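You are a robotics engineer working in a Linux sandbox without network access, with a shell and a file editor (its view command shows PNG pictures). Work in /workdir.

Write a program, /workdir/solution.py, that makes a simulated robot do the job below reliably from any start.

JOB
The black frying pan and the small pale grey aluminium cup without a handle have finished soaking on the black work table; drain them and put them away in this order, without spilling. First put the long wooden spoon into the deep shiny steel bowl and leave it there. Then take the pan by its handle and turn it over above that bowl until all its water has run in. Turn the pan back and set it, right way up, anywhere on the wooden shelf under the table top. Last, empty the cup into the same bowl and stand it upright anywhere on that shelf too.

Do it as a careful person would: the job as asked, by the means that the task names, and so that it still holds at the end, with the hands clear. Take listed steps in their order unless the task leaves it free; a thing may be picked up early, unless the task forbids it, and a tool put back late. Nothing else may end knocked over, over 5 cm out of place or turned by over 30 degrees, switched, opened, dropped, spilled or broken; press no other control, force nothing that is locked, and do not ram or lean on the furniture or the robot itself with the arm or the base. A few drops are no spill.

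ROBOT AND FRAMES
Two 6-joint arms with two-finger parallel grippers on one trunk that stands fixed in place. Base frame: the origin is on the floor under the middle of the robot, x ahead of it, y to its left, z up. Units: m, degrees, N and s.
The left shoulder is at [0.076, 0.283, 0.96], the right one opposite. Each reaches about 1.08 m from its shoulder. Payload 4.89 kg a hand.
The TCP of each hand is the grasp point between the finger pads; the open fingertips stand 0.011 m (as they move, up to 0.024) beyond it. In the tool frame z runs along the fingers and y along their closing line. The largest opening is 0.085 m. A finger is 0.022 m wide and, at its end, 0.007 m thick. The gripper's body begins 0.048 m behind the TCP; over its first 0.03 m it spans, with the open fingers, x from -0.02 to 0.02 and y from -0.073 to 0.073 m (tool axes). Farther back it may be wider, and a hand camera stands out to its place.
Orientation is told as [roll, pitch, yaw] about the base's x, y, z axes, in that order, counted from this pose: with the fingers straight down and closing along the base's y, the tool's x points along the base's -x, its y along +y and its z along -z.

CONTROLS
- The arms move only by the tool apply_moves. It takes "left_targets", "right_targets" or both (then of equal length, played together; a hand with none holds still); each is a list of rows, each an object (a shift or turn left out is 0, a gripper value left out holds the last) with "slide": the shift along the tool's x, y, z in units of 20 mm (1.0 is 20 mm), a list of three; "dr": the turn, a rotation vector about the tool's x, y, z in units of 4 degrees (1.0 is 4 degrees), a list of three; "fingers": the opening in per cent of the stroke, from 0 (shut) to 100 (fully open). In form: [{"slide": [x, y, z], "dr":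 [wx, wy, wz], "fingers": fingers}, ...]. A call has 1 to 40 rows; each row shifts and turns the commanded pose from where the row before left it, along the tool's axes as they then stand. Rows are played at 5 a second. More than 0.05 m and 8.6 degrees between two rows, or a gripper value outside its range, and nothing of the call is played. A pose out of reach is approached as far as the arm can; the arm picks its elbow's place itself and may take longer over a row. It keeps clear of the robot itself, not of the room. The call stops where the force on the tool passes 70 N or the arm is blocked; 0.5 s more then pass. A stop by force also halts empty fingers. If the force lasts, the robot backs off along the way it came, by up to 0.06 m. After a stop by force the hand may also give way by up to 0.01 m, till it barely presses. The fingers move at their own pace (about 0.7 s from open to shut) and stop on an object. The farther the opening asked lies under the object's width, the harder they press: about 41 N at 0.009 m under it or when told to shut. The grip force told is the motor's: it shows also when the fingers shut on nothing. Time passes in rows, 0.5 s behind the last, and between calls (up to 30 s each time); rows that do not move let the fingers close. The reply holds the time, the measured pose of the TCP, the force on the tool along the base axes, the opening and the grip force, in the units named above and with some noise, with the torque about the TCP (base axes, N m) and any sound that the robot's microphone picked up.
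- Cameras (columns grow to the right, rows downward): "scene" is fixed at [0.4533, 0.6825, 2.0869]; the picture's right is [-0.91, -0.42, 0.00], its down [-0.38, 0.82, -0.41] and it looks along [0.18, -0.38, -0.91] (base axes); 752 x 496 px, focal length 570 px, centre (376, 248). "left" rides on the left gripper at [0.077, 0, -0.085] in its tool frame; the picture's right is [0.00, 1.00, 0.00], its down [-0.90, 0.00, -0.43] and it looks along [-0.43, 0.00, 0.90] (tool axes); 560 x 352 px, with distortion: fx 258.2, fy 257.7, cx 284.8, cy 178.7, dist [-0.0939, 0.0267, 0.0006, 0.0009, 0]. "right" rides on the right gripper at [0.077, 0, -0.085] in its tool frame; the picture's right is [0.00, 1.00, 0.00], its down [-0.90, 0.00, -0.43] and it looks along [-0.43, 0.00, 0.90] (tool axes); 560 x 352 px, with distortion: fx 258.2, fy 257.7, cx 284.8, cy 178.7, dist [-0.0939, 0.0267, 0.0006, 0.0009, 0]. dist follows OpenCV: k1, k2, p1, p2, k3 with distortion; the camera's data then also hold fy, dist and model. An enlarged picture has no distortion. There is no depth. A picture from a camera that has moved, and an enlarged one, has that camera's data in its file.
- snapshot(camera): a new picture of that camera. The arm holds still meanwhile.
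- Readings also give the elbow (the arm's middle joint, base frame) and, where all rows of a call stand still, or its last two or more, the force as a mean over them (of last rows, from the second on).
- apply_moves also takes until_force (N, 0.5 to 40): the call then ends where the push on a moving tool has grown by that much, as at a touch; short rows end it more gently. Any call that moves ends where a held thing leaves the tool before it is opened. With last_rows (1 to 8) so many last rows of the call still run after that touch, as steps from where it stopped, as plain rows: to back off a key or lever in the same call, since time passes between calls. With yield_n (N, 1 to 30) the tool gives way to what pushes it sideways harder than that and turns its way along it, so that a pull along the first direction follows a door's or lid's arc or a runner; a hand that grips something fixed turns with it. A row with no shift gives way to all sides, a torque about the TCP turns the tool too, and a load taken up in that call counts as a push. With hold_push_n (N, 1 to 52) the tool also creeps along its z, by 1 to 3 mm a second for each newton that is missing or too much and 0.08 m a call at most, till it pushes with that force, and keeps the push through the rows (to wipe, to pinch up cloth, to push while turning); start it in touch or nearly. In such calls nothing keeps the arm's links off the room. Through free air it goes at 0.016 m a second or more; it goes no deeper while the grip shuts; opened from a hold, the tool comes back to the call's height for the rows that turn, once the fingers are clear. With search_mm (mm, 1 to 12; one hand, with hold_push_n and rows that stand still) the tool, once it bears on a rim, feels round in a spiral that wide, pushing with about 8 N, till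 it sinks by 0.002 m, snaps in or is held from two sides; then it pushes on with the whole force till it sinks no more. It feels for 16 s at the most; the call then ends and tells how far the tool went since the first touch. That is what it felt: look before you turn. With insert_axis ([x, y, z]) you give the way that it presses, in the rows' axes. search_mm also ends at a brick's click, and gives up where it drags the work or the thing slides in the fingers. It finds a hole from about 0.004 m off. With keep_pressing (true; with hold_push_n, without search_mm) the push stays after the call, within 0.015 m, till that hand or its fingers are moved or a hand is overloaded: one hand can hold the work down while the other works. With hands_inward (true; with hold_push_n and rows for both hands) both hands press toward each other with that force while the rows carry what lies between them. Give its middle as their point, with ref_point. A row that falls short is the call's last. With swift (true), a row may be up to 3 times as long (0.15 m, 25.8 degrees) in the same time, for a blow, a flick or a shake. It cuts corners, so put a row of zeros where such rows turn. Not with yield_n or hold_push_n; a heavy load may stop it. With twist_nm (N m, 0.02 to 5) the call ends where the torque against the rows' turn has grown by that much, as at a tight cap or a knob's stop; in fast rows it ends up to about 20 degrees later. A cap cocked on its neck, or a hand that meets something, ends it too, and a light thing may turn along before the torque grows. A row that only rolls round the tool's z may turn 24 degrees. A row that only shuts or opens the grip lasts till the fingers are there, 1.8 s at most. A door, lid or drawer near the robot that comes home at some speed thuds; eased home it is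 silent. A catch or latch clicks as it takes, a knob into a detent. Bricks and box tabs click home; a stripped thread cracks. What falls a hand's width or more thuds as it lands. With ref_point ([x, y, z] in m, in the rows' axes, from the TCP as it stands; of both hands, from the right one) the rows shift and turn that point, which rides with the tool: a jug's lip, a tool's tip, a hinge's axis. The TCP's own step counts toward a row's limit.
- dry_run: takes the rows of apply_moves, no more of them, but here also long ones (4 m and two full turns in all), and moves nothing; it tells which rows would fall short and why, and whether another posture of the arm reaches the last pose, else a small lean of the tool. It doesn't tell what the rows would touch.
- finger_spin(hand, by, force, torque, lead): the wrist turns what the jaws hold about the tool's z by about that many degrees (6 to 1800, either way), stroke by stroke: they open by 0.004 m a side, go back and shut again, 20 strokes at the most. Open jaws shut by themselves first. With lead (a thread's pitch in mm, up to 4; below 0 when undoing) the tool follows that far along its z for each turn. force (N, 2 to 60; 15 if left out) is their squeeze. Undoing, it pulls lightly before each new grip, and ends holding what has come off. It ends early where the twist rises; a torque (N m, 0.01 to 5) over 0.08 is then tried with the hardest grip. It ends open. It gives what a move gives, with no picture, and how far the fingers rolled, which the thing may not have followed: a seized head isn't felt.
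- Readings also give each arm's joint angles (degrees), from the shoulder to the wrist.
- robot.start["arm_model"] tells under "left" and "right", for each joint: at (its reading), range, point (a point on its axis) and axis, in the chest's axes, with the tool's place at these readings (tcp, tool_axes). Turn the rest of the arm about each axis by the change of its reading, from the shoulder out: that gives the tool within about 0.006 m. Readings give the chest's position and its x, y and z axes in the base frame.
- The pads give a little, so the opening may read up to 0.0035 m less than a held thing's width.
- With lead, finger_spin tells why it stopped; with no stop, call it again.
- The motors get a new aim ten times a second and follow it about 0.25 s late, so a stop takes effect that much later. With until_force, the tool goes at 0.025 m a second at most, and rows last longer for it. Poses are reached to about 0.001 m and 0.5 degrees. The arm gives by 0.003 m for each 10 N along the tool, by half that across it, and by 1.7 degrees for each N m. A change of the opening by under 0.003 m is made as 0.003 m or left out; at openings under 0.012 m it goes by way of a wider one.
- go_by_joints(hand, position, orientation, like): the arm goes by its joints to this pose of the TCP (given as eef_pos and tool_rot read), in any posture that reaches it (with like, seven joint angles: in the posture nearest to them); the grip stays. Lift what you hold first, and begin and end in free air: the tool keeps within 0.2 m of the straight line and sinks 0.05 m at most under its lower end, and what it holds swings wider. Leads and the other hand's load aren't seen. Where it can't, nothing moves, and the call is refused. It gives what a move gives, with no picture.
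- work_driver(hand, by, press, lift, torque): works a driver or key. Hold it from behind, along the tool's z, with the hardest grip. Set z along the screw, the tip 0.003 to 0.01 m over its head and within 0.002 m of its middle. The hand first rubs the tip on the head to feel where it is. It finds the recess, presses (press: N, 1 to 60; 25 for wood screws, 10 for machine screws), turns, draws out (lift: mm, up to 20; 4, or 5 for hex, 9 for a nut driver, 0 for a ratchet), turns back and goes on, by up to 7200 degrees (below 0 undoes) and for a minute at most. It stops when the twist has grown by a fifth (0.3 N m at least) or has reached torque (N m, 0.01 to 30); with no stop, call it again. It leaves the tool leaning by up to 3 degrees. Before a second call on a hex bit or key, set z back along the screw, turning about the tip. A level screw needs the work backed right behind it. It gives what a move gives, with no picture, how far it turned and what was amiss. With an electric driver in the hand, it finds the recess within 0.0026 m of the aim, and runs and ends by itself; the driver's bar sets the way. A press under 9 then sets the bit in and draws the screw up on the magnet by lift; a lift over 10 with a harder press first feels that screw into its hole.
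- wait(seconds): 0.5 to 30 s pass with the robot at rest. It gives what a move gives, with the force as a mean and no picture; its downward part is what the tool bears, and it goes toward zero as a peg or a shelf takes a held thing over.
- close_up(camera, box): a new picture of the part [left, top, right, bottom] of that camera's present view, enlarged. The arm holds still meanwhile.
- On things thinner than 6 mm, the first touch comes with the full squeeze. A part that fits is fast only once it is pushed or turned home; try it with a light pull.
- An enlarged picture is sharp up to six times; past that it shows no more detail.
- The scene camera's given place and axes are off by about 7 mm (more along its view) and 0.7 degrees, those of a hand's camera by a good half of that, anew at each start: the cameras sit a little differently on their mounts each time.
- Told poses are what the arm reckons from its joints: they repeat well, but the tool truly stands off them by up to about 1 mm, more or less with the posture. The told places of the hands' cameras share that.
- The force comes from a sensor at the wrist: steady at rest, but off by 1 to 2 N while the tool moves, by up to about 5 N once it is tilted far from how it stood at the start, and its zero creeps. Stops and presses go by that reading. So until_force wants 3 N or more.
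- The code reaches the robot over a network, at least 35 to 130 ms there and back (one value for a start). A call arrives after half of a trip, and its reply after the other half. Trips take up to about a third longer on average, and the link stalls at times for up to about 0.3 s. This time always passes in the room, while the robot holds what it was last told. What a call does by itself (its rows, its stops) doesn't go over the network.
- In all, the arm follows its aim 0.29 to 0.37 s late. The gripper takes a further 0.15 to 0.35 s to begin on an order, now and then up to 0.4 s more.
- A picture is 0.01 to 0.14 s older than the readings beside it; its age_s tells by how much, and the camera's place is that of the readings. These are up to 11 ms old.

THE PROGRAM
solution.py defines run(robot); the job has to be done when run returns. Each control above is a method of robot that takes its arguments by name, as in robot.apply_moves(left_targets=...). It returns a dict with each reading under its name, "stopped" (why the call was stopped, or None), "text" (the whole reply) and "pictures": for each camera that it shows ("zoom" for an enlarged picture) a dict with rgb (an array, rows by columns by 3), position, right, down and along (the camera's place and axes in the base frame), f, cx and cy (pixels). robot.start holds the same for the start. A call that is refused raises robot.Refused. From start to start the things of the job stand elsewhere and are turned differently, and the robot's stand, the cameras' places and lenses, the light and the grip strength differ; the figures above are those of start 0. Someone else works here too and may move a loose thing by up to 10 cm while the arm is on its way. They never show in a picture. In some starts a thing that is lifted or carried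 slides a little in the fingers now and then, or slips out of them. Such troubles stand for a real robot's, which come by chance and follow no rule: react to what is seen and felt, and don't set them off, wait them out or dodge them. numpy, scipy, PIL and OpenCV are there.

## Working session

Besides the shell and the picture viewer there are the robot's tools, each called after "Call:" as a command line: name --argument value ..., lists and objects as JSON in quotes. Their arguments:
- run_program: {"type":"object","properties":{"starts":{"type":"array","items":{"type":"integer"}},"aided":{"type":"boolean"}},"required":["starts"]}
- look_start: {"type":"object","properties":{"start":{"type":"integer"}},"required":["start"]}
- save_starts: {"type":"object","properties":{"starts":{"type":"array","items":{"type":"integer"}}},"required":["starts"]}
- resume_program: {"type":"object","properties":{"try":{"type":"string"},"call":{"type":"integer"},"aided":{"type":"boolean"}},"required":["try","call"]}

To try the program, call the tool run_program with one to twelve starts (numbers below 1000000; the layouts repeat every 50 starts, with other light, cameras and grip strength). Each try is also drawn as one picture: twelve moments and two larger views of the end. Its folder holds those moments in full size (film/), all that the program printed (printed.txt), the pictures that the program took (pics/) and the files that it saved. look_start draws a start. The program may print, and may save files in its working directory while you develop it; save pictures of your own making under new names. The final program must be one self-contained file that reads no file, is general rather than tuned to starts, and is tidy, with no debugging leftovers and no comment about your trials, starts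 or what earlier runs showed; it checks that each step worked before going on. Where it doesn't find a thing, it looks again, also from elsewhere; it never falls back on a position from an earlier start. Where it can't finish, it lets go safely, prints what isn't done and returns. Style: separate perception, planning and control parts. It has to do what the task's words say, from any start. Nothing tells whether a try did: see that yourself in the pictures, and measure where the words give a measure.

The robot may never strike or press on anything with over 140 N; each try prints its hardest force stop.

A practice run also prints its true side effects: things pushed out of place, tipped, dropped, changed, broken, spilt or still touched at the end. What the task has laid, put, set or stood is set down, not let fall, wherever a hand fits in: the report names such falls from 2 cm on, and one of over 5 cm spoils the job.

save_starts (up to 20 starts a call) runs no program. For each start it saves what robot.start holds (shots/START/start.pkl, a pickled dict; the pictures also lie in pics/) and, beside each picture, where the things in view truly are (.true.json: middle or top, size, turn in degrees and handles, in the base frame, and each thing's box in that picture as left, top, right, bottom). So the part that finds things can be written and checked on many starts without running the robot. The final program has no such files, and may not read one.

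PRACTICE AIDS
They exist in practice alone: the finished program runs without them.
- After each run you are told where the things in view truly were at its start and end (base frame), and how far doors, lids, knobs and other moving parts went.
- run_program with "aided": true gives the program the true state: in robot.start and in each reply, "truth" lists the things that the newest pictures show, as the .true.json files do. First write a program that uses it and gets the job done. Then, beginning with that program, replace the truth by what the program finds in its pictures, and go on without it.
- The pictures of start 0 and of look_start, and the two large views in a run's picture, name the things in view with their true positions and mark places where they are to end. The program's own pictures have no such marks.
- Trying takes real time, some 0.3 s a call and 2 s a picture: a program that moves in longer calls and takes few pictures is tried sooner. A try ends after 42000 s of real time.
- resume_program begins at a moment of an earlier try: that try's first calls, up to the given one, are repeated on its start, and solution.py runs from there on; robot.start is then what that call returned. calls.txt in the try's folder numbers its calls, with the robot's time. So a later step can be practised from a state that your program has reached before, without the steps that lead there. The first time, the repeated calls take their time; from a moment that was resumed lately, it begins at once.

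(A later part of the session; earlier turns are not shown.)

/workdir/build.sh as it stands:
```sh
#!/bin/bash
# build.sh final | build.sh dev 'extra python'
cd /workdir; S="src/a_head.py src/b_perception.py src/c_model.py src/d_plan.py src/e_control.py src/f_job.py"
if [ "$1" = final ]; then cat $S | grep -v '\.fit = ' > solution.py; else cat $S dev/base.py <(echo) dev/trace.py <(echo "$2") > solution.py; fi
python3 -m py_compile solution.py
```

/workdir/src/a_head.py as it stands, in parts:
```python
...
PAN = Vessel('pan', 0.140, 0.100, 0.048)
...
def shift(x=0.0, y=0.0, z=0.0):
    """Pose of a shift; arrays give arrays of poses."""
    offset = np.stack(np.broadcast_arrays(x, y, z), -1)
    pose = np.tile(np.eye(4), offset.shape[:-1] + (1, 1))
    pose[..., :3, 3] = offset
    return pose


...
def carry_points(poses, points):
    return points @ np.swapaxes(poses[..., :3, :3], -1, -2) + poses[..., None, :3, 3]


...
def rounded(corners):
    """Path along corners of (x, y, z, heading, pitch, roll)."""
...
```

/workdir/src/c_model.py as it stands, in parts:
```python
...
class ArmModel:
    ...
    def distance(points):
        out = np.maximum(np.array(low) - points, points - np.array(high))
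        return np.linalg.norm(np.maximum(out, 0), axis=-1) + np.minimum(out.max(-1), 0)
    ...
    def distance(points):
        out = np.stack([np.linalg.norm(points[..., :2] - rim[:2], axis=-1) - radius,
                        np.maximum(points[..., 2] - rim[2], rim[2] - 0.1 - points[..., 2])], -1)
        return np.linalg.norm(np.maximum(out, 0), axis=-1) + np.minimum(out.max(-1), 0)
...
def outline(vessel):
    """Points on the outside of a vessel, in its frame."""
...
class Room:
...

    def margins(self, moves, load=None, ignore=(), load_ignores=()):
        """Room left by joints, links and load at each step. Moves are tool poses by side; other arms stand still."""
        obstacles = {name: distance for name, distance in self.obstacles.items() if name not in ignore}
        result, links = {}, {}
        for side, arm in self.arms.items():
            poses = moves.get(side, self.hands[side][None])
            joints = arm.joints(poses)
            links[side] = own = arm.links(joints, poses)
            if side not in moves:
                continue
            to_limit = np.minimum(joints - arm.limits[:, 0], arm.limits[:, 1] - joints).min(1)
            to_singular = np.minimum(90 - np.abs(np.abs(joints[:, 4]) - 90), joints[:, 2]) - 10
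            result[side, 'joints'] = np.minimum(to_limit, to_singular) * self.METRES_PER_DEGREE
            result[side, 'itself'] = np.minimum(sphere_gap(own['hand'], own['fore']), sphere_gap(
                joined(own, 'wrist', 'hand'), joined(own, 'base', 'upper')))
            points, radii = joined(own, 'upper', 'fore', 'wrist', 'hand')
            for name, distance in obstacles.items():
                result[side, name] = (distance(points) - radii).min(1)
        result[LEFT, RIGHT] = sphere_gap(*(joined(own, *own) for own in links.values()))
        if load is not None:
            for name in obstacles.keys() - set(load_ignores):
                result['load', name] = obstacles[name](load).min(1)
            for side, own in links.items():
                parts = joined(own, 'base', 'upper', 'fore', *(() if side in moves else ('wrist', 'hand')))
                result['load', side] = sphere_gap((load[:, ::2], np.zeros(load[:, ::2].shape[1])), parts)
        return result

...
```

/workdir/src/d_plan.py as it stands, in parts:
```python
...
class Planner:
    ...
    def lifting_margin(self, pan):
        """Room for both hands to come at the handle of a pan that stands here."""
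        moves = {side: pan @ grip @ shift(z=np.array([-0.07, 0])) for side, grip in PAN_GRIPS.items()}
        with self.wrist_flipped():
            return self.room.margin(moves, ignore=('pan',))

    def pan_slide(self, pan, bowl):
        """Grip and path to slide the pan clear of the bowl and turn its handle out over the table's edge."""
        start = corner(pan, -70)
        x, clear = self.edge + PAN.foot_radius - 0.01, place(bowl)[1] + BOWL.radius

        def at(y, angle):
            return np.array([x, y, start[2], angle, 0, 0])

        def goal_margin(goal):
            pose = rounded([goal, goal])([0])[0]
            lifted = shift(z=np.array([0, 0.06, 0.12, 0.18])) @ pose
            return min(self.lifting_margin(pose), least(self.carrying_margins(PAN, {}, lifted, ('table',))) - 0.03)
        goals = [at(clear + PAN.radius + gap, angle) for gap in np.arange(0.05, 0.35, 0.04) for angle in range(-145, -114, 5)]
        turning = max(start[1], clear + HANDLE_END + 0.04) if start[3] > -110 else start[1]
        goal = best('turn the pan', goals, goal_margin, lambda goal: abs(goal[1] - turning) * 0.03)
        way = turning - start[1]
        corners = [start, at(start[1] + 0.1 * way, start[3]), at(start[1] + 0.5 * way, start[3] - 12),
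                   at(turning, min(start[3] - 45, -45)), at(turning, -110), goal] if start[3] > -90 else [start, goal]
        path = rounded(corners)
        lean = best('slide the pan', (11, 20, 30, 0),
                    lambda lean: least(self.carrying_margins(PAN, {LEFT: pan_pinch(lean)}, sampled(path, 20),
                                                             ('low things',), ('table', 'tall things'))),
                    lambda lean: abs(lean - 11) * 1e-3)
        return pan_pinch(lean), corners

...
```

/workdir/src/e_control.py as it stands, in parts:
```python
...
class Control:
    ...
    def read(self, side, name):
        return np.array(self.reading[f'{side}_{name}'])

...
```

```bash
cd /workdir; cat src/f_job.py
```

```text
# ================================================================================================
# The job
# ================================================================================================
# How wide each hand reads while it has a proper hold, and how wide it comes at the thing and leaves it.
SPOON_HOLD, PINCH_HOLD, CUP_HOLD = {LEFT: (0.006, 0.018)}, {LEFT: (0.017, 0.03)}, {LEFT: (0.05, 0.082)}
PAN_HOLD = {RIGHT: (0.02, 0.036), LEFT: (0.013, 0.026)}
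HANDLE_OPENING, STAND_OFF, TRIES = 0.046, 0.07, 4


class Job:
    """The steps of the job. A step that meets trouble lets go, and is begun again with a new look."""

    def __init__(self, robot):
        self.robot, self.control = robot, Control(robot)
        self.cameras = Cameras(robot, self.control)
        self.planner = Planner(robot.start, self.control.aims)
        self.room, self.aims = self.planner.room, self.control.aims
        self.places, self.spoon, self.drained = {}, None, set()
        self.hold, self.grips, self.engaged = {}, {}, {}

    def attempt(self, step):
        for _ in range(TRIES):
            try:
                step()
                return True
            except (Trouble, self.robot.Refused) as trouble:
                print(f'Trouble: {trouble}')
                self.recover()
        return False

    def recover(self):
        """Put back what is still held, and take the hands clear."""
        for action in (self.put_back, self.let_go):
            try:
                action()
            except (Trouble, self.robot.Refused) as trouble:
                print(f'Trouble: {trouble}')

    def put_back(self):
        if self.control.loaded and any(self.control.holds(side, widths) for side, widths in self.hold.items()):
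            try:
                self.control.go_back()
            finally:
                self.control.lower_to_touch(0.01, 3)

    # --- Looking ---------------------------------------------------------------------------------
    def note(self, vessel, pose):
        self.places[vessel] = pose
        self.room.add_vessel(vessel, pose)

    def sees(self, vessel, *cameras):
        """Whether one of these cameras shows the vessel. A distant look only corrects its place where it has moved."""
        known = self.places[vessel]
        for camera in cameras:
            view = self.cameras.view(camera, place(known))
            pose = None if view is None else find_vessel([view], vessel, known)
            if pose is not None:
                if np.linalg.norm(view.eye - place(pose)) < 0.45 or difference(known, pose)[0] > MOVED:
                    self.note(vessel, pose)
                return True
        return False

    def has_moved(self, vessel, *cameras):
        known = self.places[vessel]
        self.sees(vessel, *cameras)
        return difference(known, self.places[vessel])[0] > MOVED

    def confirm(self, vessel, camera):
        known = self.places[vessel]
        if not self.sees(vessel, camera) or difference(known, self.places[vessel])[0] > MOVED:
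            raise Trouble(f'the {vessel.name} is not where it was')

    def looks(self, side, target, distance, dips=(75, 55)):
        """Take a hand's camera to one viewpoint after the other."""
        for pose in islice(self.planner.viewpoints(side, target, distance, dips), 3):
            self.fly(side, pose, STROKE)
            yield

    def find(self, vessel, side, distance=0.36, dips=(75, 55)):
        middle = place(self.places[vessel] @ shift(0.05 if vessel is PAN else 0.0))
        if not any(self.sees(vessel, side) for _ in self.looks(side, middle, distance, dips)):
            raise Trouble(f'the {vessel.name} is not to be seen')

    def watch_bowl(self):
        """Post the right hand where it sees the bowl."""
        self.fly(RIGHT, self.planner.lookout(self.places[BOWL]), STROKE)
        if not self.sees(BOWL, RIGHT, SCENE):
            self.find(BOWL, RIGHT)
            self.fly(RIGHT, self.planner.lookout(self.places[BOWL]))

    # --- Handling --------------------------------------------------------------------------------
    def fly(self, side, goal, opening=None, ignore=()):
        if max(np.divide(difference(self.aims[side], goal), (0.002, 1))) > 1:
            self.control.follow(self.planner.transit(side, goal, ignore=ignore), BRISK, opening)

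    def set_wrist(self, flipped):
        """Change the left arm's posture, high up before the table."""
        arm = self.planner.arms[LEFT]
        poses = {False: shift(self.planner.edge - 0.07, 0.45, 1.3) @ FINGERS_DOWN,
                 True: shift(self.planner.edge - 0.02, 0.4, 1.25) @ turn(Z, -15) @ CUP_GRIP}
        arm.flipped = self.control.flipped(LEFT)
        if arm.flipped != flipped:
            self.fly(LEFT, poses[arm.flipped])
            arm.flipped = flipped
            self.control.go_by_joints(LEFT, poses[flipped], arm.joints(poses[flipped][None])[0])
            if self.control.flipped(LEFT) != flipped:
                raise Trouble('the left wrist did not turn over')

    def take(self, pose, grips, hold, opening):
        """Feel the last stretch towards the thing at this pose, and grip it."""
        self.engaged = {side: opening for side in grips}
        if self.control.feel_towards({side: pose @ grip for side, grip in grips.items()}, 6):
            raise Trouble('a hand met something on its way')
        if len(grips) > 1:
            self.control.set_opening(BOTH, 0.034)
        self.hold, self.grips = hold, dict(grips)
        self.control.grip(tuple(hold))
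        self.check_hold()

    def check_hold(self):
        for side, widths in self.hold.items():
            if not self.control.holds(side, widths):
                raise Trouble(f'the {side} hand has no proper hold')

    def held(self):
        """The pose of what is held."""
        return self.aims[LEFT] @ inverse(self.grips[LEFT])

    def carry(self, path, pace):
        self.control.follow(holding(path, self.grips), pace)
        self.check_hold()

    def carry_to(self, goal, pace):
        self.carry(straight(self.held(), goal), pace)

    def let_go(self, distance=STAND_OFF):
        engaged, self.engaged = self.engaged, {}
        if self.control.loaded:
            self.control.release(max(engaged.values()))
        if engaged:
            self.control.go({side: self.aims[side] @ shift(z=-distance) for side in engaged}, CAREFUL)

    def pour(self, pour):
        """Turn the held vessel over, let it run dry and turn it back."""
        bowl, steps_so_far = self.places[BOWL], len(self.control.way_back)
        poses = pour.poses(bowl, pour.tilts(ROWS_PER_SECOND))
        self.control.play_all({side: poses @ grip for side, grip in self.grips.items()})
        self.check_hold()
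        self.control.wait(1.5)
        self.drained.add(pour.vessel)
        self.carry(lambda fractions: pour.poses(bowl, pour.tilt * (1 - fractions)), CARRYING)
        del self.control.way_back[steps_so_far:]

    def set_down(self, vessel, force, distance):
        """Lower the vessel from over its spot till the shelf bears it, and let go."""
        self.carry_to(moved(self.held(), (0.02 - OVER_SHELF) * Z), CAREFUL)
        if not self.control.lower_to_touch(0.05, force):
            raise Trouble(f'the {vessel.name} did not meet the shelf')
        if vessel is PAN:
            self.control.lower_to_touch(0.004, force)
        spot = corner(self.held())
        self.note(vessel, shift(*spot[:2], SHELF_TOP + vessel.height) @ turn(Z, spot[3]))
        self.let_go(distance)

    # --- Steps -----------------------------------------------------------------------------------
    def survey(self):
        """Find the table's edge, the vessels and the spoon, looking down with both hands."""
        for number, (x, ys) in enumerate(((0.55, (0.5, -0.03)), (0.5, (0.7, -0.15)), (0.55, (0.25, -0.3)))):
            self.control.go({side: shift(x, y, 1.3) @ FINGERS_DOWN for side, y in zip(BOTH, ys)}, BRISK, STROKE)
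            for side in BOTH:
                if not self.cameras.errors[side].any():
                    self.cameras.errors[side] = mount_error(self.cameras.hand(side))
            views = [self.cameras.hand(side) for side in BOTH]
            self.planner.edge = self.planner.edge or find_table_edge(views[0])
            if self.planner.edge is None:
                continue
            middle, reach = (self.planner.edge + 0.14, np.mean(ys)), (0.135, 0.75)
            for vessel in {PAN, BOWL, CUP} - set(self.places):
                pose = find_vessel(views, vessel, shift(*middle, TABLE_TOP + vessel.height), reach)
                if pose is not None:
                    self.note(vessel, pose)
            if self.spoon is None:
                self.spoon = find_lying_spoon(views, middle, reach)
            if len(self.places) == 3 and self.spoon is not None:
                return self.room.add_table(self.planner.edge)
        raise Trouble('not all things are to be seen')

    def survey_shelf(self):
        """Find the free part of the shelf, and tie the scene camera to the hands' cameras by the bowl."""
        self.watch_bowl()
        for aside in (0.1, -0.1, 0.25):
            eye = shift(self.planner.edge - 0.14, place(self.places[PAN])[1] + aside, TABLE_TOP - 0.01)
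            self.fly(LEFT, eye @ turn(Y, -20) @ FINGERS_DOWN)
            self.planner.shelf = find_shelf(self.cameras.hand(LEFT))
            if self.planner.shelf is not None:
                break
        else:
            raise Trouble('the shelf is not to be seen')
        self.room.add_shelf(self.planner.shelf)
        view = self.cameras.scene(place(self.places[BOWL]))
        seen = None if view is None else find_vessel([view], BOWL, self.places[BOWL], 0.1)
        if seen is not None and not self.has_moved(BOWL, RIGHT):
            self.cameras.errors[SCENE] = place(self.places[BOWL]) - place(seen)

    def find_spoon(self):
        """Tells whether the spoon is in the bowl already."""
        middle = place(self.spoon @ shift(SPOON_LENGTH / 2)) * (1, 1, 0) + (TABLE_TOP + PAN.height) * Z
        for _ in self.looks(LEFT, middle, 0.4):
            views = [self.cameras.hand(LEFT)]
            if self.sees_spoon_in_bowl(views):
                return True
            spoon = find_lying_spoon(views, middle, 0.25)
            if spoon is not None:
                self.spoon = spoon
                return False
        raise Trouble('the spoon is not to be seen')

    def sees_spoon_in_bowl(self, views):
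        spoon = find_spoon_in_bowl(views, self.places[BOWL])
        if spoon is not None:
            self.room.add_spoon(spoon_in_bowl(self.places[BOWL], heading(spoon), SPOON_REST))
        return spoon is not None

    def put_spoon_into_bowl(self):
        control, planner = self.control, self.planner
        self.set_wrist(False)
        if self.find_spoon():
            return
        grip, angle = planner.spoon_place(self.spoon, spoon_grips(self.spoon), self.places[BOWL], self.places[CUP])
        self.fly(LEFT, self.spoon @ grip @ shift(z=-0.14), HANDLE_OPENING, ('low things',))
        for stand_off in (0.05, 0.0):
            spoon = fit_spoon([self.cameras.hand(LEFT)], self.spoon[None])
            if spoon is None or difference(spoon @ grip, self.spoon @ grip)[0] > MOVED:
                raise Trouble('the spoon is not where it was')
            if stand_off:
                self.spoon = spoon
                self.engaged = {LEFT: HANDLE_OPENING}
                control.go({LEFT: spoon @ grip @ shift(z=-stand_off)}, CAREFUL)
        self.take(self.spoon, {LEFT: grip}, SPOON_HOLD, HANDLE_OPENING)
        try:
            self.carry_to(moved(self.spoon, 0.17 * Z), CARRYING)
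            self.lower_spoon_into_bowl(angle)
        finally:
            self.spoon = self.held()
        self.let_go(0.1)
        if not self.sees_spoon_in_bowl([self.cameras.hand(LEFT)]) and not self.find_spoon():
            raise Trouble('the spoon is not in the bowl')

    def lower_spoon_into_bowl(self, angle):
        for _ in range(TRIES):
            goal = spoon_in_bowl(self.places[BOWL], angle, SPOON_LEAN)
            load = carry_points(inverse(self.grips[LEFT]), np.outer(np.linspace(0, SPOON_LENGTH, 8), X))
            self.control.follow(self.planner.transit(LEFT, moved(goal, 0.14 * Z) @ self.grips[LEFT], load), CARRYING)
            self.check_hold()
            views = [self.cameras.hand(side) for side in BOTH]
            self.grips[LEFT] = grip_now(views, SPOON, self.aims[LEFT], self.grips[LEFT])
            if not self.has_moved(BOWL, RIGHT, SCENE):
                self.carry_to(moved(goal, 0.02 * Z), CAREFUL)
                self.control.lower_to_touch(0.035, 3)
                if not self.has_moved(BOWL, RIGHT, SCENE):
                    return self.check_hold()
                self.carry_to(moved(goal, 0.14 * Z), CAREFUL)
            _, angle = self.planner.spoon_place(self.held(), [self.grips[LEFT]], self.places[BOWL], self.places[CUP])
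        raise Trouble('the bowl does not stay in its place')

    def turn_pan(self):
        """Slide the pan round on the table till both hands have room at its handle."""
        self.set_wrist(False)
        for _ in range(TRIES):
            self.find(PAN, LEFT)
            self.sees(BOWL, RIGHT, SCENE)
            if self.planner.lifting_margin(self.places[PAN]) > 0.008:
                return
            grip, _ = self.planner.pan_slide(self.places[PAN], self.places[BOWL])
            self.fly(LEFT, self.places[PAN] @ grip @ shift(z=-0.15), 0.055, ('low things',))
            self.confirm(PAN, LEFT)
            self.control.go({LEFT: self.places[PAN] @ grip @ shift(z=-0.05)}, CAREFUL)
            self.take(self.places[PAN], {LEFT: grip}, PINCH_HOLD, 0.055)
            _, corners = self.planner.pan_slide(self.places[PAN], self.places[BOWL])
            try:
                self.carry(rounded(corners), SLIDING)
            finally:
                self.note(PAN, self.held())
                self.let_go(0.1)
        raise Trouble('the pan does not come within reach of both hands')

    def lift_pan(self):
        """Grip the handle with both hands and raise the pan, level in spite of the arms' give."""
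        self.turn_pan()
        pan = self.places[PAN]
        self.set_wrist(True)
        for side, grip in PAN_GRIPS.items():
            self.fly(side, pan @ grip @ shift(z=-STAND_OFF), HANDLE_OPENING)
        self.engaged = {side: HANDLE_OPENING for side in BOTH}
        if self.has_moved(PAN, SCENE):
            raise Trouble('the pan is not where it was')
        self.take(pan, PAN_GRIPS, PAN_HOLD, HANDLE_OPENING)
        gripped, unladen = {side: self.control.pose(side) for side in BOTH}, self.control.weight()

        def level_up():
            now = pan_in_hands(pan, gripped, {side: self.control.pose(side) for side in BOTH})
            self.grips = {side: inverse(now) @ self.aims[side] for side in BOTH}
        pivot = shift(*handle_point(0.175))
        self.carry_to(moved(pan, 0.025 * Z) @ pivot @ turn(Y, 2.5) @ inverse(pivot), CREEPING)
        if self.control.weight() - unladen < 3:
            raise Trouble('the pan has not come up')
        level_up()
        self.carry_to(moved(pan, 0.035 * Z), CREEPING)
        return level_up

    def drain_and_shelve_pan(self):
        planner = self.planner
        level_up = self.lift_pan()
        for _ in range(TRIES):
            self.sees(BOWL, SCENE)
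            pour = planner.pan_pour(self.grips, self.places[BOWL])
            start = pour.poses(self.places[BOWL], [0])[0]
            self.carry(planner.pan_to_bowl(self.grips, self.held(), moved(start, OVER_SPOON * Z)), STEADY)
            if self.has_moved(BOWL, SCENE, RIGHT):
                continue
            level_up()
            self.carry_to(start, STEADY)
            if not self.has_moved(BOWL, SCENE):
                break
        else:
            raise Trouble('the bowl does not stay in its place')
        self.pour(pour)
        level_up()
        self.carry_to(moved(start, 0.04 * Z), CAREFUL)
        self.carry(planner.pan_to_shelf(self.grips, self.held()), CARRYING)
        self.set_down(PAN, 5, STAND_OFF)

    def check_pan(self):
        self.find(PAN, RIGHT, 0.5, (35, 45, 25))

    def drain_and_shelve_cup(self):
        control, planner = self.control, self.planner
        self.set_wrist(True)
        self.watch_bowl()
        if not self.sees(CUP, SCENE, RIGHT):
            self.find(CUP, RIGHT)
            self.watch_bowl()
        facing = turn(Z, heading(planner.cup_approach(self.places[CUP])))
        self.fly(LEFT, moved(self.places[CUP] @ facing @ CUP_GRIP @ shift(z=-0.11), 0.06 * Z), STROKE)
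        self.confirm(CUP, LEFT)
        control.go({LEFT: self.places[CUP] @ facing @ CUP_GRIP @ shift(z=-0.06)}, CAREFUL)
        self.engaged = {LEFT: STROKE}
        self.confirm(CUP, LEFT)
        cup = self.places[CUP] @ facing
        self.take(cup, {LEFT: CUP_GRIP}, CUP_HOLD, STROKE)

        def stand_up():
            self.grips[LEFT] = grip_now([self.cameras.hand(LEFT)], RIMS[CUP], self.aims[LEFT], self.grips[LEFT])
        self.carry_to(moved(cup, 0.03 * Z), STEADY)
        for _ in range(TRIES):
            stand_up()
            pour = planner.cup_pour(self.grips, self.held(), self.places[BOWL])
            start = pour.poses(self.places[BOWL], [0])[0]
            self.carry(planner.cup_to_bowl(self.grips, self.held(), start), STEADY)
            if not self.has_moved(BOWL, RIGHT, SCENE):
                break
        else:
            raise Trouble('the bowl does not stay in its place')
        stand_up()
        self.carry_to(start, STEADY)
        self.pour(pour)
        self.carry(planner.cup_to_shelf(self.grips, self.held()), CARRYING)
        goal = self.held()
        stand_up()
        self.carry_to(goal, CAREFUL)
        self.set_down(CUP, 3, 0.1)

    def check_cup(self):
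        if not self.sees(CUP, LEFT):
            self.find(CUP, LEFT, 0.35, (30, 40))


def run(robot):
    job = Job(robot)
    steps_in_order = (('find the things', job.survey), ('find the shelf', job.survey_shelf),
                      ('put the spoon into the bowl', job.put_spoon_into_bowl),
                      ('drain the pan and set it on the shelf', job.drain_and_shelve_pan),
                      ('see the pan stand on the shelf', job.check_pan),
                      ('empty the cup and stand it on the shelf', job.drain_and_shelve_cup),
                      ('see the cup stand on the shelf', job.check_cup))
    for number, (_, step) in enumerate(steps_in_order):
        if not job.attempt(step):
            print('Not done: ' + '; '.join(name for name, _ in steps_in_order[number:]))
            return
    print('Done: the spoon is in the bowl, and the pan and the cup stand drained on the shelf.')
```

```bash
cd /workdir; ./build.sh dev "STOP_AT='pour'; GUARD=True"
```

```text
(no output)
```

Call:
run_program --starts '[0,7]' --aided true

```text
start 0: the program ran to its end; ended at 135 s after 82 calls; force stops 0; side effects: none; picture: runs/021_start0/film.png
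truly, at the start (base frame, m): wooden spoon middle [0.731, 0.5, 0.984], turned -90.0 degrees; deep steel bowl middle [0.679, 0.142, 0.978], turned 111.0 degrees; frying pan middle [0.818, 0.5, 0.971], turned 0.0 degrees; aluminium cup middle [0.671, -0.114, 0.968], turned -49.0 degrees
truly, at the end (base frame, m): wooden spoon middle [0.728, 0.194, 1.035], turned -135.0 degrees; deep steel bowl middle [0.678, 0.141, 0.978], turned 112.0 degrees; frying pan middle [0.818, 0.499, 0.971], turned 0.0 degrees; aluminium cup middle [0.671, -0.114, 0.968], turned -49.0 degrees; sour cherry middle [0.894, 0.578, 0.942], turned -90.0 degrees; sour cherry middle [0.917, 0.578, 0.942], turned -90.0 degrees; saucer middle [0.905, 0.59, 0.937], turned -90.0 degrees; sour cherry middle [0.894, 0.601, 0.942], turned -90.0 degrees; sour cherry middle [0.917, 0.601, 0.942], turned -90.0 degrees; cherry stoner plunger middle [1.03, 0.58, 1.071], slid to -0.0 (shut 0.0, open 0.022); cherry stoner middle [1.05, 0.58, 0.991], turned -90.0 degrees; brass mortar middle [0.94, 0.74, 0.964], turned -90.0 degrees; nutcracker middle [1.115, 0.41, 0.96], turned -90.0 degrees; pinch of saffron middle [1.075, 0.717, 0.937], turned -90.0 degrees; saucer middle [1.075, 0.73, 0.937], turned -90.0 degrees; brass pestle middle [0.875, 0.835, 0.998], turned -90.0 degrees
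truly, parts that move: cherry stoner plunger slides from 0 (shut) to 22 (open) mm: -0 at the start, -0 to -0 on the way, -0 at the end; nutcracker lever turns from 0 (shut) to 80 (open) degrees: 0 at the start, 0 to 0 on the way, 0 at the end
apply t=71.2 real=4/1.4 | l F[0.3, 0.8, 0.7] T[-0.18, -0.13, 0.0] o24.1 stopped in row 3 (left hand): the force on the tool changed by as much as was asked; the commanded pose now lies on the row's line, as far along as the tool got
   t=79 #48 find_vessel pan ['hand'] d0.36 fit0.41 [0.729 0.497 0.976] [-1, -3, 0] h0.6 p0.0 r0.0 cpu0.1
   t=79 #49 find_vessel bowl ['hand'] d0.62 fit0.40 [0.674 0.138 1.029] [-4, -3, 0] h0.0 p0.0 r0.0 cpu0.1
   t=81 #51 find_vessel pan ['hand'] d0.33 fit0.36 [0.728 0.498 0.976] [-2, -2, 0] h0.4 p0.0 r0.0 cpu0.1
   t=90 #54 take l F[-0.7, -0.3, 0.9] o24.4 g41 | in hand [[2, 1, 0], [2, 0, 0]] tilt0 foot0.928
Trouble: there is no room to turn the pan
  #56 apply t=91.4 real=4/1.6 | l F[-0.4, -0.3, 1.8] T[0.11, -0.05, -0.17] o24.4 stopped in row 3 (left hand): the force on the tool changed by as much as was asked; the commanded pose now lies on the row's line, as far along as the tool got
   t=99 #60 find_vessel pan ['hand'] d0.37 fit0.41 [0.73  0.497 0.976] [0, -3, 0] h0.7 p0.0 r0.0 cpu0.1
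   t=99 #61 find_vessel bowl ['hand'] d0.62 fit0.40 [0.674 0.138 1.029] [-4, -3, 0] h0.0 p0.0 r0.0 cpu0.1
   t=102 #63 find_vessel pan ['hand'] d0.33 fit0.35 [0.728 0.498 0.976] [-2, -2, 0] h0.5 p0.0 r0.0 cpu0.1
   t=110 #66 take l F[-0.7, -0.2, 1.9] o24.4 g40 | in hand [[2, 1, 0], [3, -1, 0]] tilt0 foot0.928
Trouble: there is no room to turn the pan
  #68 apply t=111.3 real=4/1.4 | l F[-1.3, -0.8, 3.0] T[0.08, -0.09, -0.16] o24.4 stopped in row 3 (left hand): the force on the tool changed by as much as was asked; the commanded pose now lies on the row's line, as far along as the tool got
   t=118 #72 find_vessel pan ['hand'] d0.36 fit0.42 [0.73  0.497 0.976] [0, -3, 0] h0.9 p0.0 r0.0 cpu0.1
   t=118 #73 find_vessel bowl ['hand'] d0.62 fit0.40 [0.674 0.138 1.029] [-4, -3, 0] h0.0 p0.0 r0.0 cpu0.1
   t=122 #75 find_vessel pan ['hand'] d0.33 fit0.37 [0.728 0.498 0.976] [-2, -2, 0] h0.6 p0.0 r0.0 cpu0.1
   t=130 #78 take l F[-0.8, 0.1, 0.7] o24.4 g41 | in hand [[2, 0, 0], [3, 0, 0]] tilt0 foot0.928
Trouble: there is no room to turn the pan
  #80 apply t=131.2 real=4/1.5 | l F[-0.6, -0.2, 1.0] T[0.11, -0.16, -0.13] o24.4 stopped in row 3 (left hand): the force on the tool changed by as much as was asked; the commanded pose now lies on the row's line, as far along as the tool got
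Not done: drain the pan and set it on the shelf; see the pan stand on the shelf; empty the cup and stand it on the shelf; see the cup stand on the shelf
real 331 sim 135

start 7: the program ran to its end; ended at 129 s after 82 calls; force stops 0; side effects: none; picture: runs/021_start7/film.png
truly, at the start (base frame, m): wooden spoon middle [0.731, 0.5, 0.984], turned -90.0 degrees; deep steel bowl middle [0.724, 0.194, 0.978], turned -105.0 degrees; frying pan middle [0.818, 0.5, 0.971], turned 0.0 degrees; aluminium cup middle [0.639, -0.057, 0.968], turned 31.0 degrees
truly, at the end (base frame, m): wooden spoon middle [0.772, 0.247, 1.035], turned -135.0 degrees; deep steel bowl middle [0.723, 0.193, 0.978], turned -105.0 degrees; frying pan middle [0.818, 0.502, 0.971], turned 1.0 degrees; aluminium cup middle [0.639, -0.057, 0.968], turned 31.0 degrees; sour cherry middle [0.894, 0.578, 0.942], turned -90.0 degrees; sour cherry middle [0.917, 0.578, 0.942], turned -90.0 degrees; saucer middle [0.905, 0.59, 0.937], turned -90.0 degrees; sour cherry middle [0.894, 0.601, 0.942], turned -90.0 degrees; sour cherry middle [0.917, 0.601, 0.942], turned -90.0 degrees; cherry stoner plunger middle [1.03, 0.58, 1.071], slid to -0.0 (shut 0.0, open 0.022); cherry stoner middle [1.05, 0.58, 0.991], turned -90.0 degrees; brass mortar middle [0.94, 0.74, 0.964], turned -90.0 degrees; nutcracker middle [1.115, 0.41, 0.96], turned -90.0 degrees; pinch of saffron middle [1.075, 0.717, 0.937], turned -90.0 degrees; saucer middle [1.075, 0.73, 0.937], turned -90.0 degrees; pinch of saffron middle [1.075, 0.741, 0.937], turned -90.0 degrees
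truly, parts that move: cherry stoner plunger slides from 0 (shut) to 22 (open) mm: -0 at the start, -0 to -0 on the way, -0 at the end; press lever turns from 0 (shut) to 62 (open) degrees: 0 at the start, 0 to 0 on the way, 0 at the end; nutcracker lever turns from 0 (shut) to 80 (open) degrees: 0 at the start, 0 to 0 on the way, 0 at the end
he pan
  #44 apply t=67.5 real=4/1.2 | l F[0.1, 0.2, 0.7] T[0.14, 0.02, 0.07] o24.0 stopped in row 2 (left hand): the force on the tool changed by as much as was asked; the commanded pose now lies on the row's line, as far along as the tool got
   t=74 #48 find_vessel pan ['hand'] d0.36 fit0.40 [0.732 0.5   0.976] [2, -1, 0] h0.7 p0.0 r0.0 cpu0.1
   t=74 #49 find_vessel bowl ['hand'] d0.61 fit0.43 [0.72  0.191 1.029] [-3, -2, 0] h0.0 p0.0 r0.0 cpu0.1
   t=77 #51 find_vessel pan ['hand'] d0.32 fit0.32 [0.731 0.5   0.976] [1, -1, 0] h0.5 p0.0 r0.0 cpu0.1
   t=86 #54 take l F[0.0, -1.0, -0.2] o24.0 g33 | in hand [[-1, 0, 0], [0, 1, 0]] tilt0 foot0.928
Trouble: there is no room to turn the pan
  #56 apply t=86.8 real=3/1.3 | l F[-0.2, -0.7, 0.1] T[0.27, -0.05, 0.01] o24.0 stopped in row 3 (left hand): the force on the tool changed by as much as was asked; the commanded pose now lies on the row's line, as far along as the tool got
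   t=94 #60 find_vessel pan ['hand'] d0.36 fit0.40 [0.732 0.5   0.976] [2, 0, 0] h0.1 p0.0 r0.0 cpu0.1
   t=94 #61 find_vessel bowl ['hand'] d0.61 fit0.42 [0.72  0.191 1.029] [-3, -2, 0] h0.0 p0.0 r0.0 cpu0.1
   t=96 #63 find_vessel pan ['hand'] d0.32 fit0.31 [0.731 0.501 0.976] [1, 1, 0] h0.1 p0.0 r0.0 cpu0.1
   t=105 #66 take l F[0.7, 0.3, -0.4] o24.0 g32 | in hand [[-1, 0, 0], [-1, 0, 0]] tilt0 foot0.928
Trouble: there is no room to turn the pan
  #68 apply t=106.0 real=4/1.3 | l F[0.6, 0.4, 0.0] T[0.07, -0.01, 0.1] o24.0 stopped in row 3 (left hand): the force on the tool changed by as much as was asked; the commanded pose now lies on the row's line, as far along as the tool got
   t=113 #72 find_vessel pan ['hand'] d0.36 fit0.41 [0.732 0.5   0.976] [2, -1, 0] h0.2 p0.0 r0.0 cpu0.1
   t=113 #73 find_vessel bowl ['hand'] d0.61 fit0.43 [0.72  0.191 1.029] [-3, -2, 0] h0.0 p0.0 r0.0 cpu0.1
   t=116 #75 find_vessel pan ['hand'] d0.32 fit0.30 [0.731 0.501 0.976] [1, 0, 0] h0.2 p0.0 r0.0 cpu0.1
   t=123 #78 take l F[0.6, 0.5, -0.4] o24.0 g33 | in hand [[-1, -1, 0], [0, 0, 0]] tilt0 foot0.928
Trouble: there is no room to turn the pan
  #80 apply t=124.6 real=4/1.3 | l F[0.5, 1.3, -0.1] T[-0.3, -0.01, 0.03] o24.0 stopped in row 3 (left hand): the force on the tool changed by as much as was asked; the commanded pose now lies on the row's line, as far along as the tool got
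Not done: drain the pan and set it on the shelf; see the pan stand on the shelf; empty the cup and stand it on the shelf; see the cup stand on the shelf
real 319 sim 129
```

```bash
cd /workdir; head -32 runs/021_start0/printed.txt | cut -c1-200; cat /tmp/t10.py; cat dev/offl.py
```

```text
   t=2 #5 find_vessel pan ['hand', 'hand'] d0.55 fit0.28 [0.728 0.501 0.976] [-2, 1, 0] h0.3 p0.0 r0.0 cpu0.5
   t=2 #5 find_vessel bowl ['hand', 'hand'] d0.51 fit0.39 [0.678 0.144 1.029] [-1, 2, 0] h0.0 p0.0 r0.0 cpu0.3
   t=2 #5 find_vessel cup ['hand', 'hand'] d0.52 fit0.49 [ 0.67  -0.114  1.008] [-1, 0, 0] h0.0 p0.0 r0.0 cpu0.2
   t=2 #5 fit_spoon fit0.59 [0, 1, 0] h0.7 p-0.2 r-0.0 cpu0.9
   t=9 #7 find_vessel bowl ['hand'] d0.62 fit0.43 [0.674 0.139 1.029] [-5, -3, 0] h0.0 p0.0 r0.0 cpu0.1
   t=12 #9 find_shelf 0.720 0.112 1.077 [[[0.84, 0.66], [2.0, 1.06]]] cpu0.0
   t=12 #10 find_vessel bowl ['scene'] d1.21 fit0.51 [0.664 0.148 1.029] [-15, 6, 0] h0.0 p0.0 r0.0 cpu0.1
   t=12 #11 find_vessel bowl ['hand'] d0.62 fit0.43 [0.675 0.139 1.029] [-4, -3, 0] h0.0 p0.0 r0.0 cpu0.1
   t=12 #11 survey_shelf done
   t=17 #13 fit_spoon fit0.00 NONE cpu0.1
   t=17 #13 fit_spoon fit0.67 [3, -1, 0] h0.8 p0.0 r0.0 cpu0.6
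   t=17 #13 pan_pour 46 248 280 120
   t=21 #15 fit_spoon fit0.60 [3, 0, 1] h1.0 p0.2 r-0.0 cpu0.0
   t=24 #17 fit_spoon fit0.55 [3, 1, 1] h1.1 p0.2 r0.0 cpu0.0
   t=29 #19 take l F[-1.4, -0.2, 2.1] o10.9 g40
   t=32 #21 carry l F[-1.4, -0.2, 0.5] o10.9 g41
   t=36 #25 grip_now 0.45 [-5.  0.  0.] cpu0.1
   t=36 #26 find_vessel bowl ['hand'] d0.62 fit0.35 [0.675 0.139 1.029] [-4, -3, 0] h0.0 p0.0 r0.0 cpu0.1
   t=40 #27 carry l F[0.3, 0.4, -0.1] o10.9 g41
  #29 apply t=42.5 real=8/2.7 | l F[0.5, 0.2, 1.2] T[-0.08, 0.1, 0.01] o10.9 stopped in row 9 (left hand): the force on the tool changed by as much as was asked; the commanded pose now lies on the row
   t=42 #30 find_vessel bowl ['hand'] d0.62 fit0.37 [0.675 0.139 1.029] [-4, -3, 0] h0.0 p0.0 r0.0 cpu0.1
   t=47 #33 fit_spoon fit0.53 [1, 2, 7] h-0.2 p-6.6 r0.0 cpu0.1
   t=47 #33 put_spoon_into_bowl done
   t=50 #35 find_vessel pan ['hand'] d0.36 fit0.43 [0.73  0.499 0.976] [0, -1, 0] h0.1 p0.0 r0.0 cpu0.1
   t=50 #36 find_vessel bowl ['hand'] d0.62 fit0.38 [0.674 0.138 1.029] [-4, -3, 0] h0.0 p0.0 r0.0 cpu0.1
   t=62 #39 find_vessel pan ['hand'] d0.33 fit0.35 [0.728 0.497 0.976] [-2, -3, 0] h0.7 p0.0 r0.0 cpu0.1
   t=70 #42 take l F[-0.2, 0.7, 0.7] o24.1 g41 | in hand [[2, 2, 0], [2, 0, 0]] tilt0 foot0.928
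Trouble: there is no room to turn the pan
  #44 apply t=71.2 real=4/1.4 | l F[0.3, 0.8, 0.7] T[-0.18, -0.13, 0.0] o24.1 stopped in row 3 (left hand): the force on the tool changed by as much as was asked; the commanded pose now lies on the ro
   t=79 #48 find_vessel pan ['hand'] d0.36 fit0.41 [0.729 0.497 0.976] [-1, -3, 0] h0.6 p0.0 r0.0 cpu0.1
   t=79 #49 find_vessel bowl ['hand'] d0.62 fit0.40 [0.674 0.138 1.029] [-4, -3, 0] h0.0 p0.0 r0.0 cpu0.1
   t=81 #51 find_vessel pan ['hand'] d0.33 fit0.36 [0.728 0.498 0.976] [-2, -2, 0] h0.4 p0.0 r0.0 cpu0.1
exec(open('/workdir/dev/offl.py').read())
Pour.__repr__=lambda s:f'Pour({s.lip},{s.first},{s.last},{s.tilt})'
def go(k):
    P,off,pan,bowl,cup,spoon=setup(k); LOG.clear(); H=P.hands; room=P.room
    try:
        G,a=P.spoon_place(spoon,bowl,cup); room.add_spoon(spoon_in_bowl(bowl,a)@turn(Y,10))
        G,cs=P.pan_slide(pan,bowl); pan=rounded(cs)([1])[0]; room.add_vessel(PAN,pan)
        P.arms[LEFT].flipped=True
        pour=P.pan_pour(PAN_GRIPS,bowl); s=pour.poses(bowl,[0])[0]
        P.pan_to_bowl(PAN_GRIPS,moved(pan,0.02*Z),moved(s,0.13*Z))
        path=P.pan_to_shelf(PAN_GRIPS,moved(s,0.04*Z)); pan=moved(path([1])[0],-0.03*Z); room.add_vessel(PAN,pan)
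        cup=P.cup_approach(cup); g={LEFT:CUP_GRIP}
        pour=P.cup_pour(g,cup,bowl); P.cup_to_bowl(g,moved(cup,0.03*Z),pour.poses(bowl,[0])[0])
        P.cup_to_shelf(g,pour.poses(bowl,[0])[0])
    except Trouble as e: pass
    return k,off,place(bowl)[:2],place(cup)[:2],list(LOG)
if __name__=='__main__':
  from multiprocessing import Pool
  ks=[int(a) for a in sys.argv[2:]] or range(40)
  with Pool(2) as p:
    for k,off,b,c,log in p.imap(go,ks):
        if sys.argv[1][0]=='v': print(k,off,b,c); print('   '+'\n   '.join(log))
        else:
            bad=[l for l in log if 'FAIL' in l or float(l.split('-> ')[1].split()[0])<float(sys.argv[1])]
            if bad: print(k,off,b,c,' || '.join(bad))
        if sys.argv[1][0]!='v': print('P',k,[l.split()[4] for l in log if 'Pour(' in l and 'pan over' in l][-1:],end=' ')
import pickle,time,json,glob,sys,itertools
for f in ('a_head','c_model','d_plan'): exec(open(f'/workdir/src/{f}.py').read())
from types import SimpleNamespace as NS
np.set_printoptions(suppress=True,precision=3,linewidth=220)
def layout(k):
    T={}
    for f in glob.glob(f'/workdir/shots/{k}/pics/*.true.json'):
        for t in json.load(open(f))['things']: T[t['name'].split()[-1]]=t
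    return T
st=pickle.load(open('/workdir/shots/0/start.pkl','rb'))
def mkshelf(off): return NS(front=0.72,right=0.11+off,left=1.08+off,taken=[((0.85,0.68+off),(1.15,1.05+off))])
def setup(k):
    T=layout(k); off=round(T['pan']['centre'][1]-0.5,1) if 'pan' in T else round(T['spoon']['centre'][1]-0.5,1)
    hands={LEFT:shift(0.6,0.33+off,1.33)@FINGERS_DOWN,RIGHT:shift(0.4,-0.4,1.3)@FINGERS_DOWN}
    P=Planner(st,hands); P.edge=0.57; P.shelf=mkshelf(off); P.room.add_table(0.57); P.room.add_shelf(P.shelf)
    pan=shift(0.73,0.5+off,0.976); bowl=shift(*T['bowl']['centre'][:2],1.029); cup=shift(*T['cup']['centre'][:2],1.008)
    spoon=shift(0.731,0.35+off,0.985)@turn(Z,90)
    for v,p in((PAN,pan),(BOWL,bowl),(CUP,cup)): P.room.add_vessel(v,p)
    return P,off,pan,bowl,cup,spoon
def worst(m): k=min(m,key=lambda k:m[k].min()); return f'{m[k].min():.3f}{"/".join(k)}@{m[k].argmin()}'
_best=best; _eased=eased; LOG=[]
def best(what,options,margin,cost=lambda o:0.0,needed=0.008,ample=AMPLE):
    options=list(options); t=time.time()
    if isinstance(options[0],tuple) and isinstance(options[0][-1],np.ndarray):
        global LAST; LAST=max(options,key=margin)[1]; return _best(what,options,margin,cost,needed,ample)
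    try: o=_best(what,options,margin,cost,needed,ample)
    except Trouble:
        o=max(options,key=margin); spy(lambda:margin(o),f'FAIL {what} {o}'); raise
    spy(lambda:margin(o),f'{what} {o} {time.time()-t:.1f}s'); return o
def eased(what,sk,freedom,margins):
    t=time.time()
    try: c=_eased(what,sk,freedom,margins)
    except Trouble: spy(lambda:least(margins(LAST)),f'FAIL {what}'); raise
    spy(lambda:least(margins(c)),f'{what} {time.time()-t:.1f}s'+(f' {c[1:-1].round(2).tolist()}' if 'c' in sys.argv[1] else '')); return c
def spy(f,text):
    seen=[]; orig=Room.margins
    def m(s,*a,**k): r=orig(s,*a,**k); seen.append(r); return r
    Room.margins=m; v=f(); Room.margins=orig
    w=min(seen,key=lambda m:min(x.min() for x in m.values()))
    LOG.append(f'{text} -> {v:.3f} {worst(w)}'.replace('np.float64','').replace("Vessel(name=",'').replace('radius','r'))
```

View /workdir/runs/021_start0/film.png

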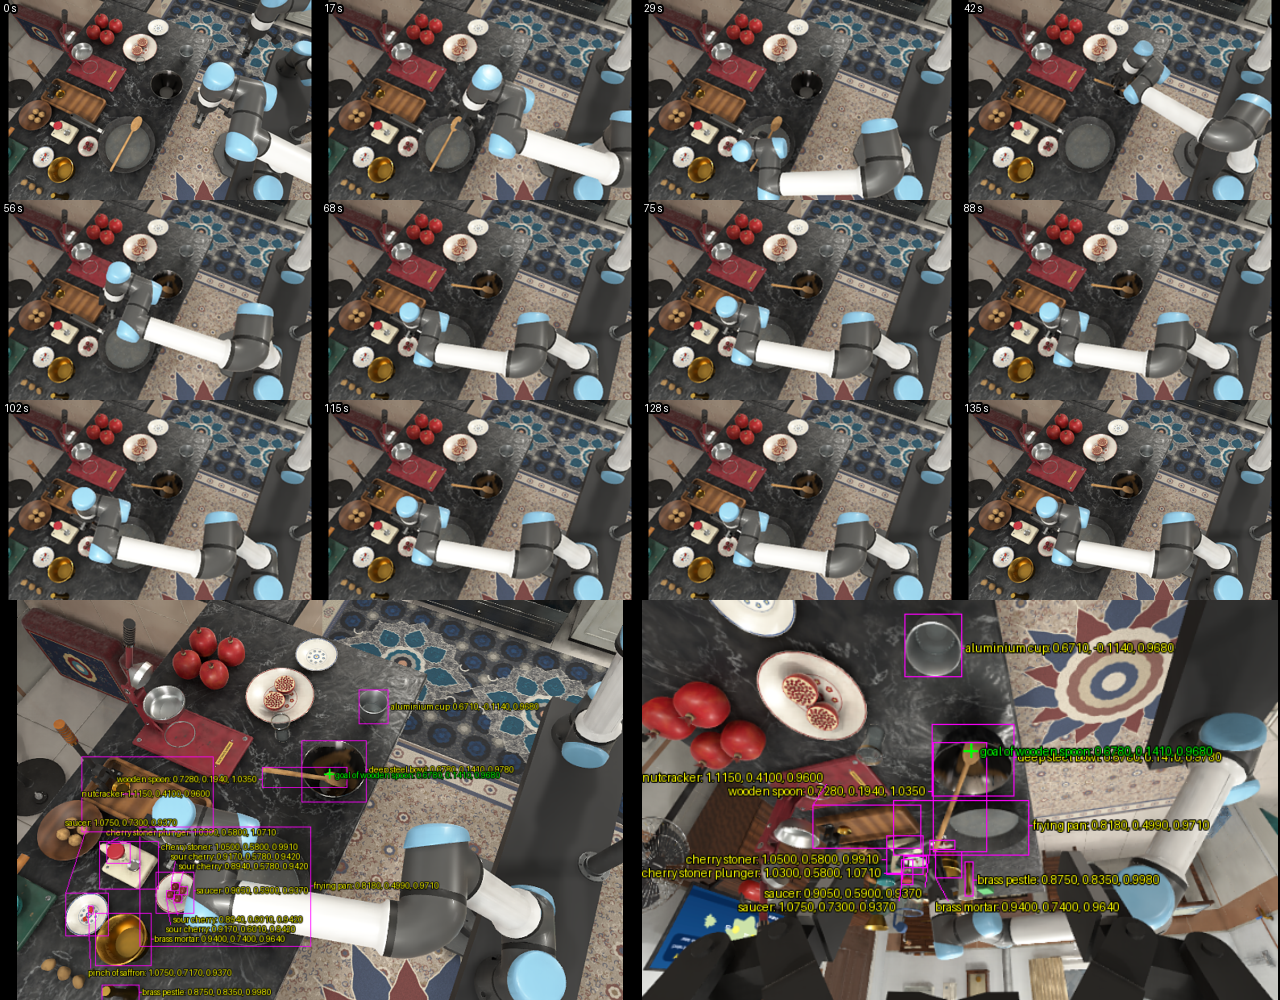

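```bash
cd /workdir; python3 - <<'E'
import re
p='src/d_plan.py'; s=open(p).read()
old=s[s.index("        def goal_margin(goal):"):s.index("        goals = [at(clear")]
new='''        def goal_margin(goal):
            pose = rounded([goal, goal])([0])[0]
            points = carry_points(shift(z=np.array([0, 0.06, 0.12, 0.18])) @ pose, outline(PAN))
            return min(self.lifting_margin(pose), self.room.distance(points, ('table', 'pan')) - 0.03)
'''
s=s.replace(old,new); open(p,'w').write(s)
p='src/c_model.py'; s=open(p).read()
s=s.replace('''    def margins(self, moves, load=None''','''    def distance(self, points, ignore=()):
        return min(distance(points).min() for name, distance in self.obstacles.items() if name not in ignore)

    def margins(self, moves, load=None''')
open(p,'w').write(s)
E
./build.sh dev "STOP_AT='pour'; GUARD=True"
```

```text
(no output)
```

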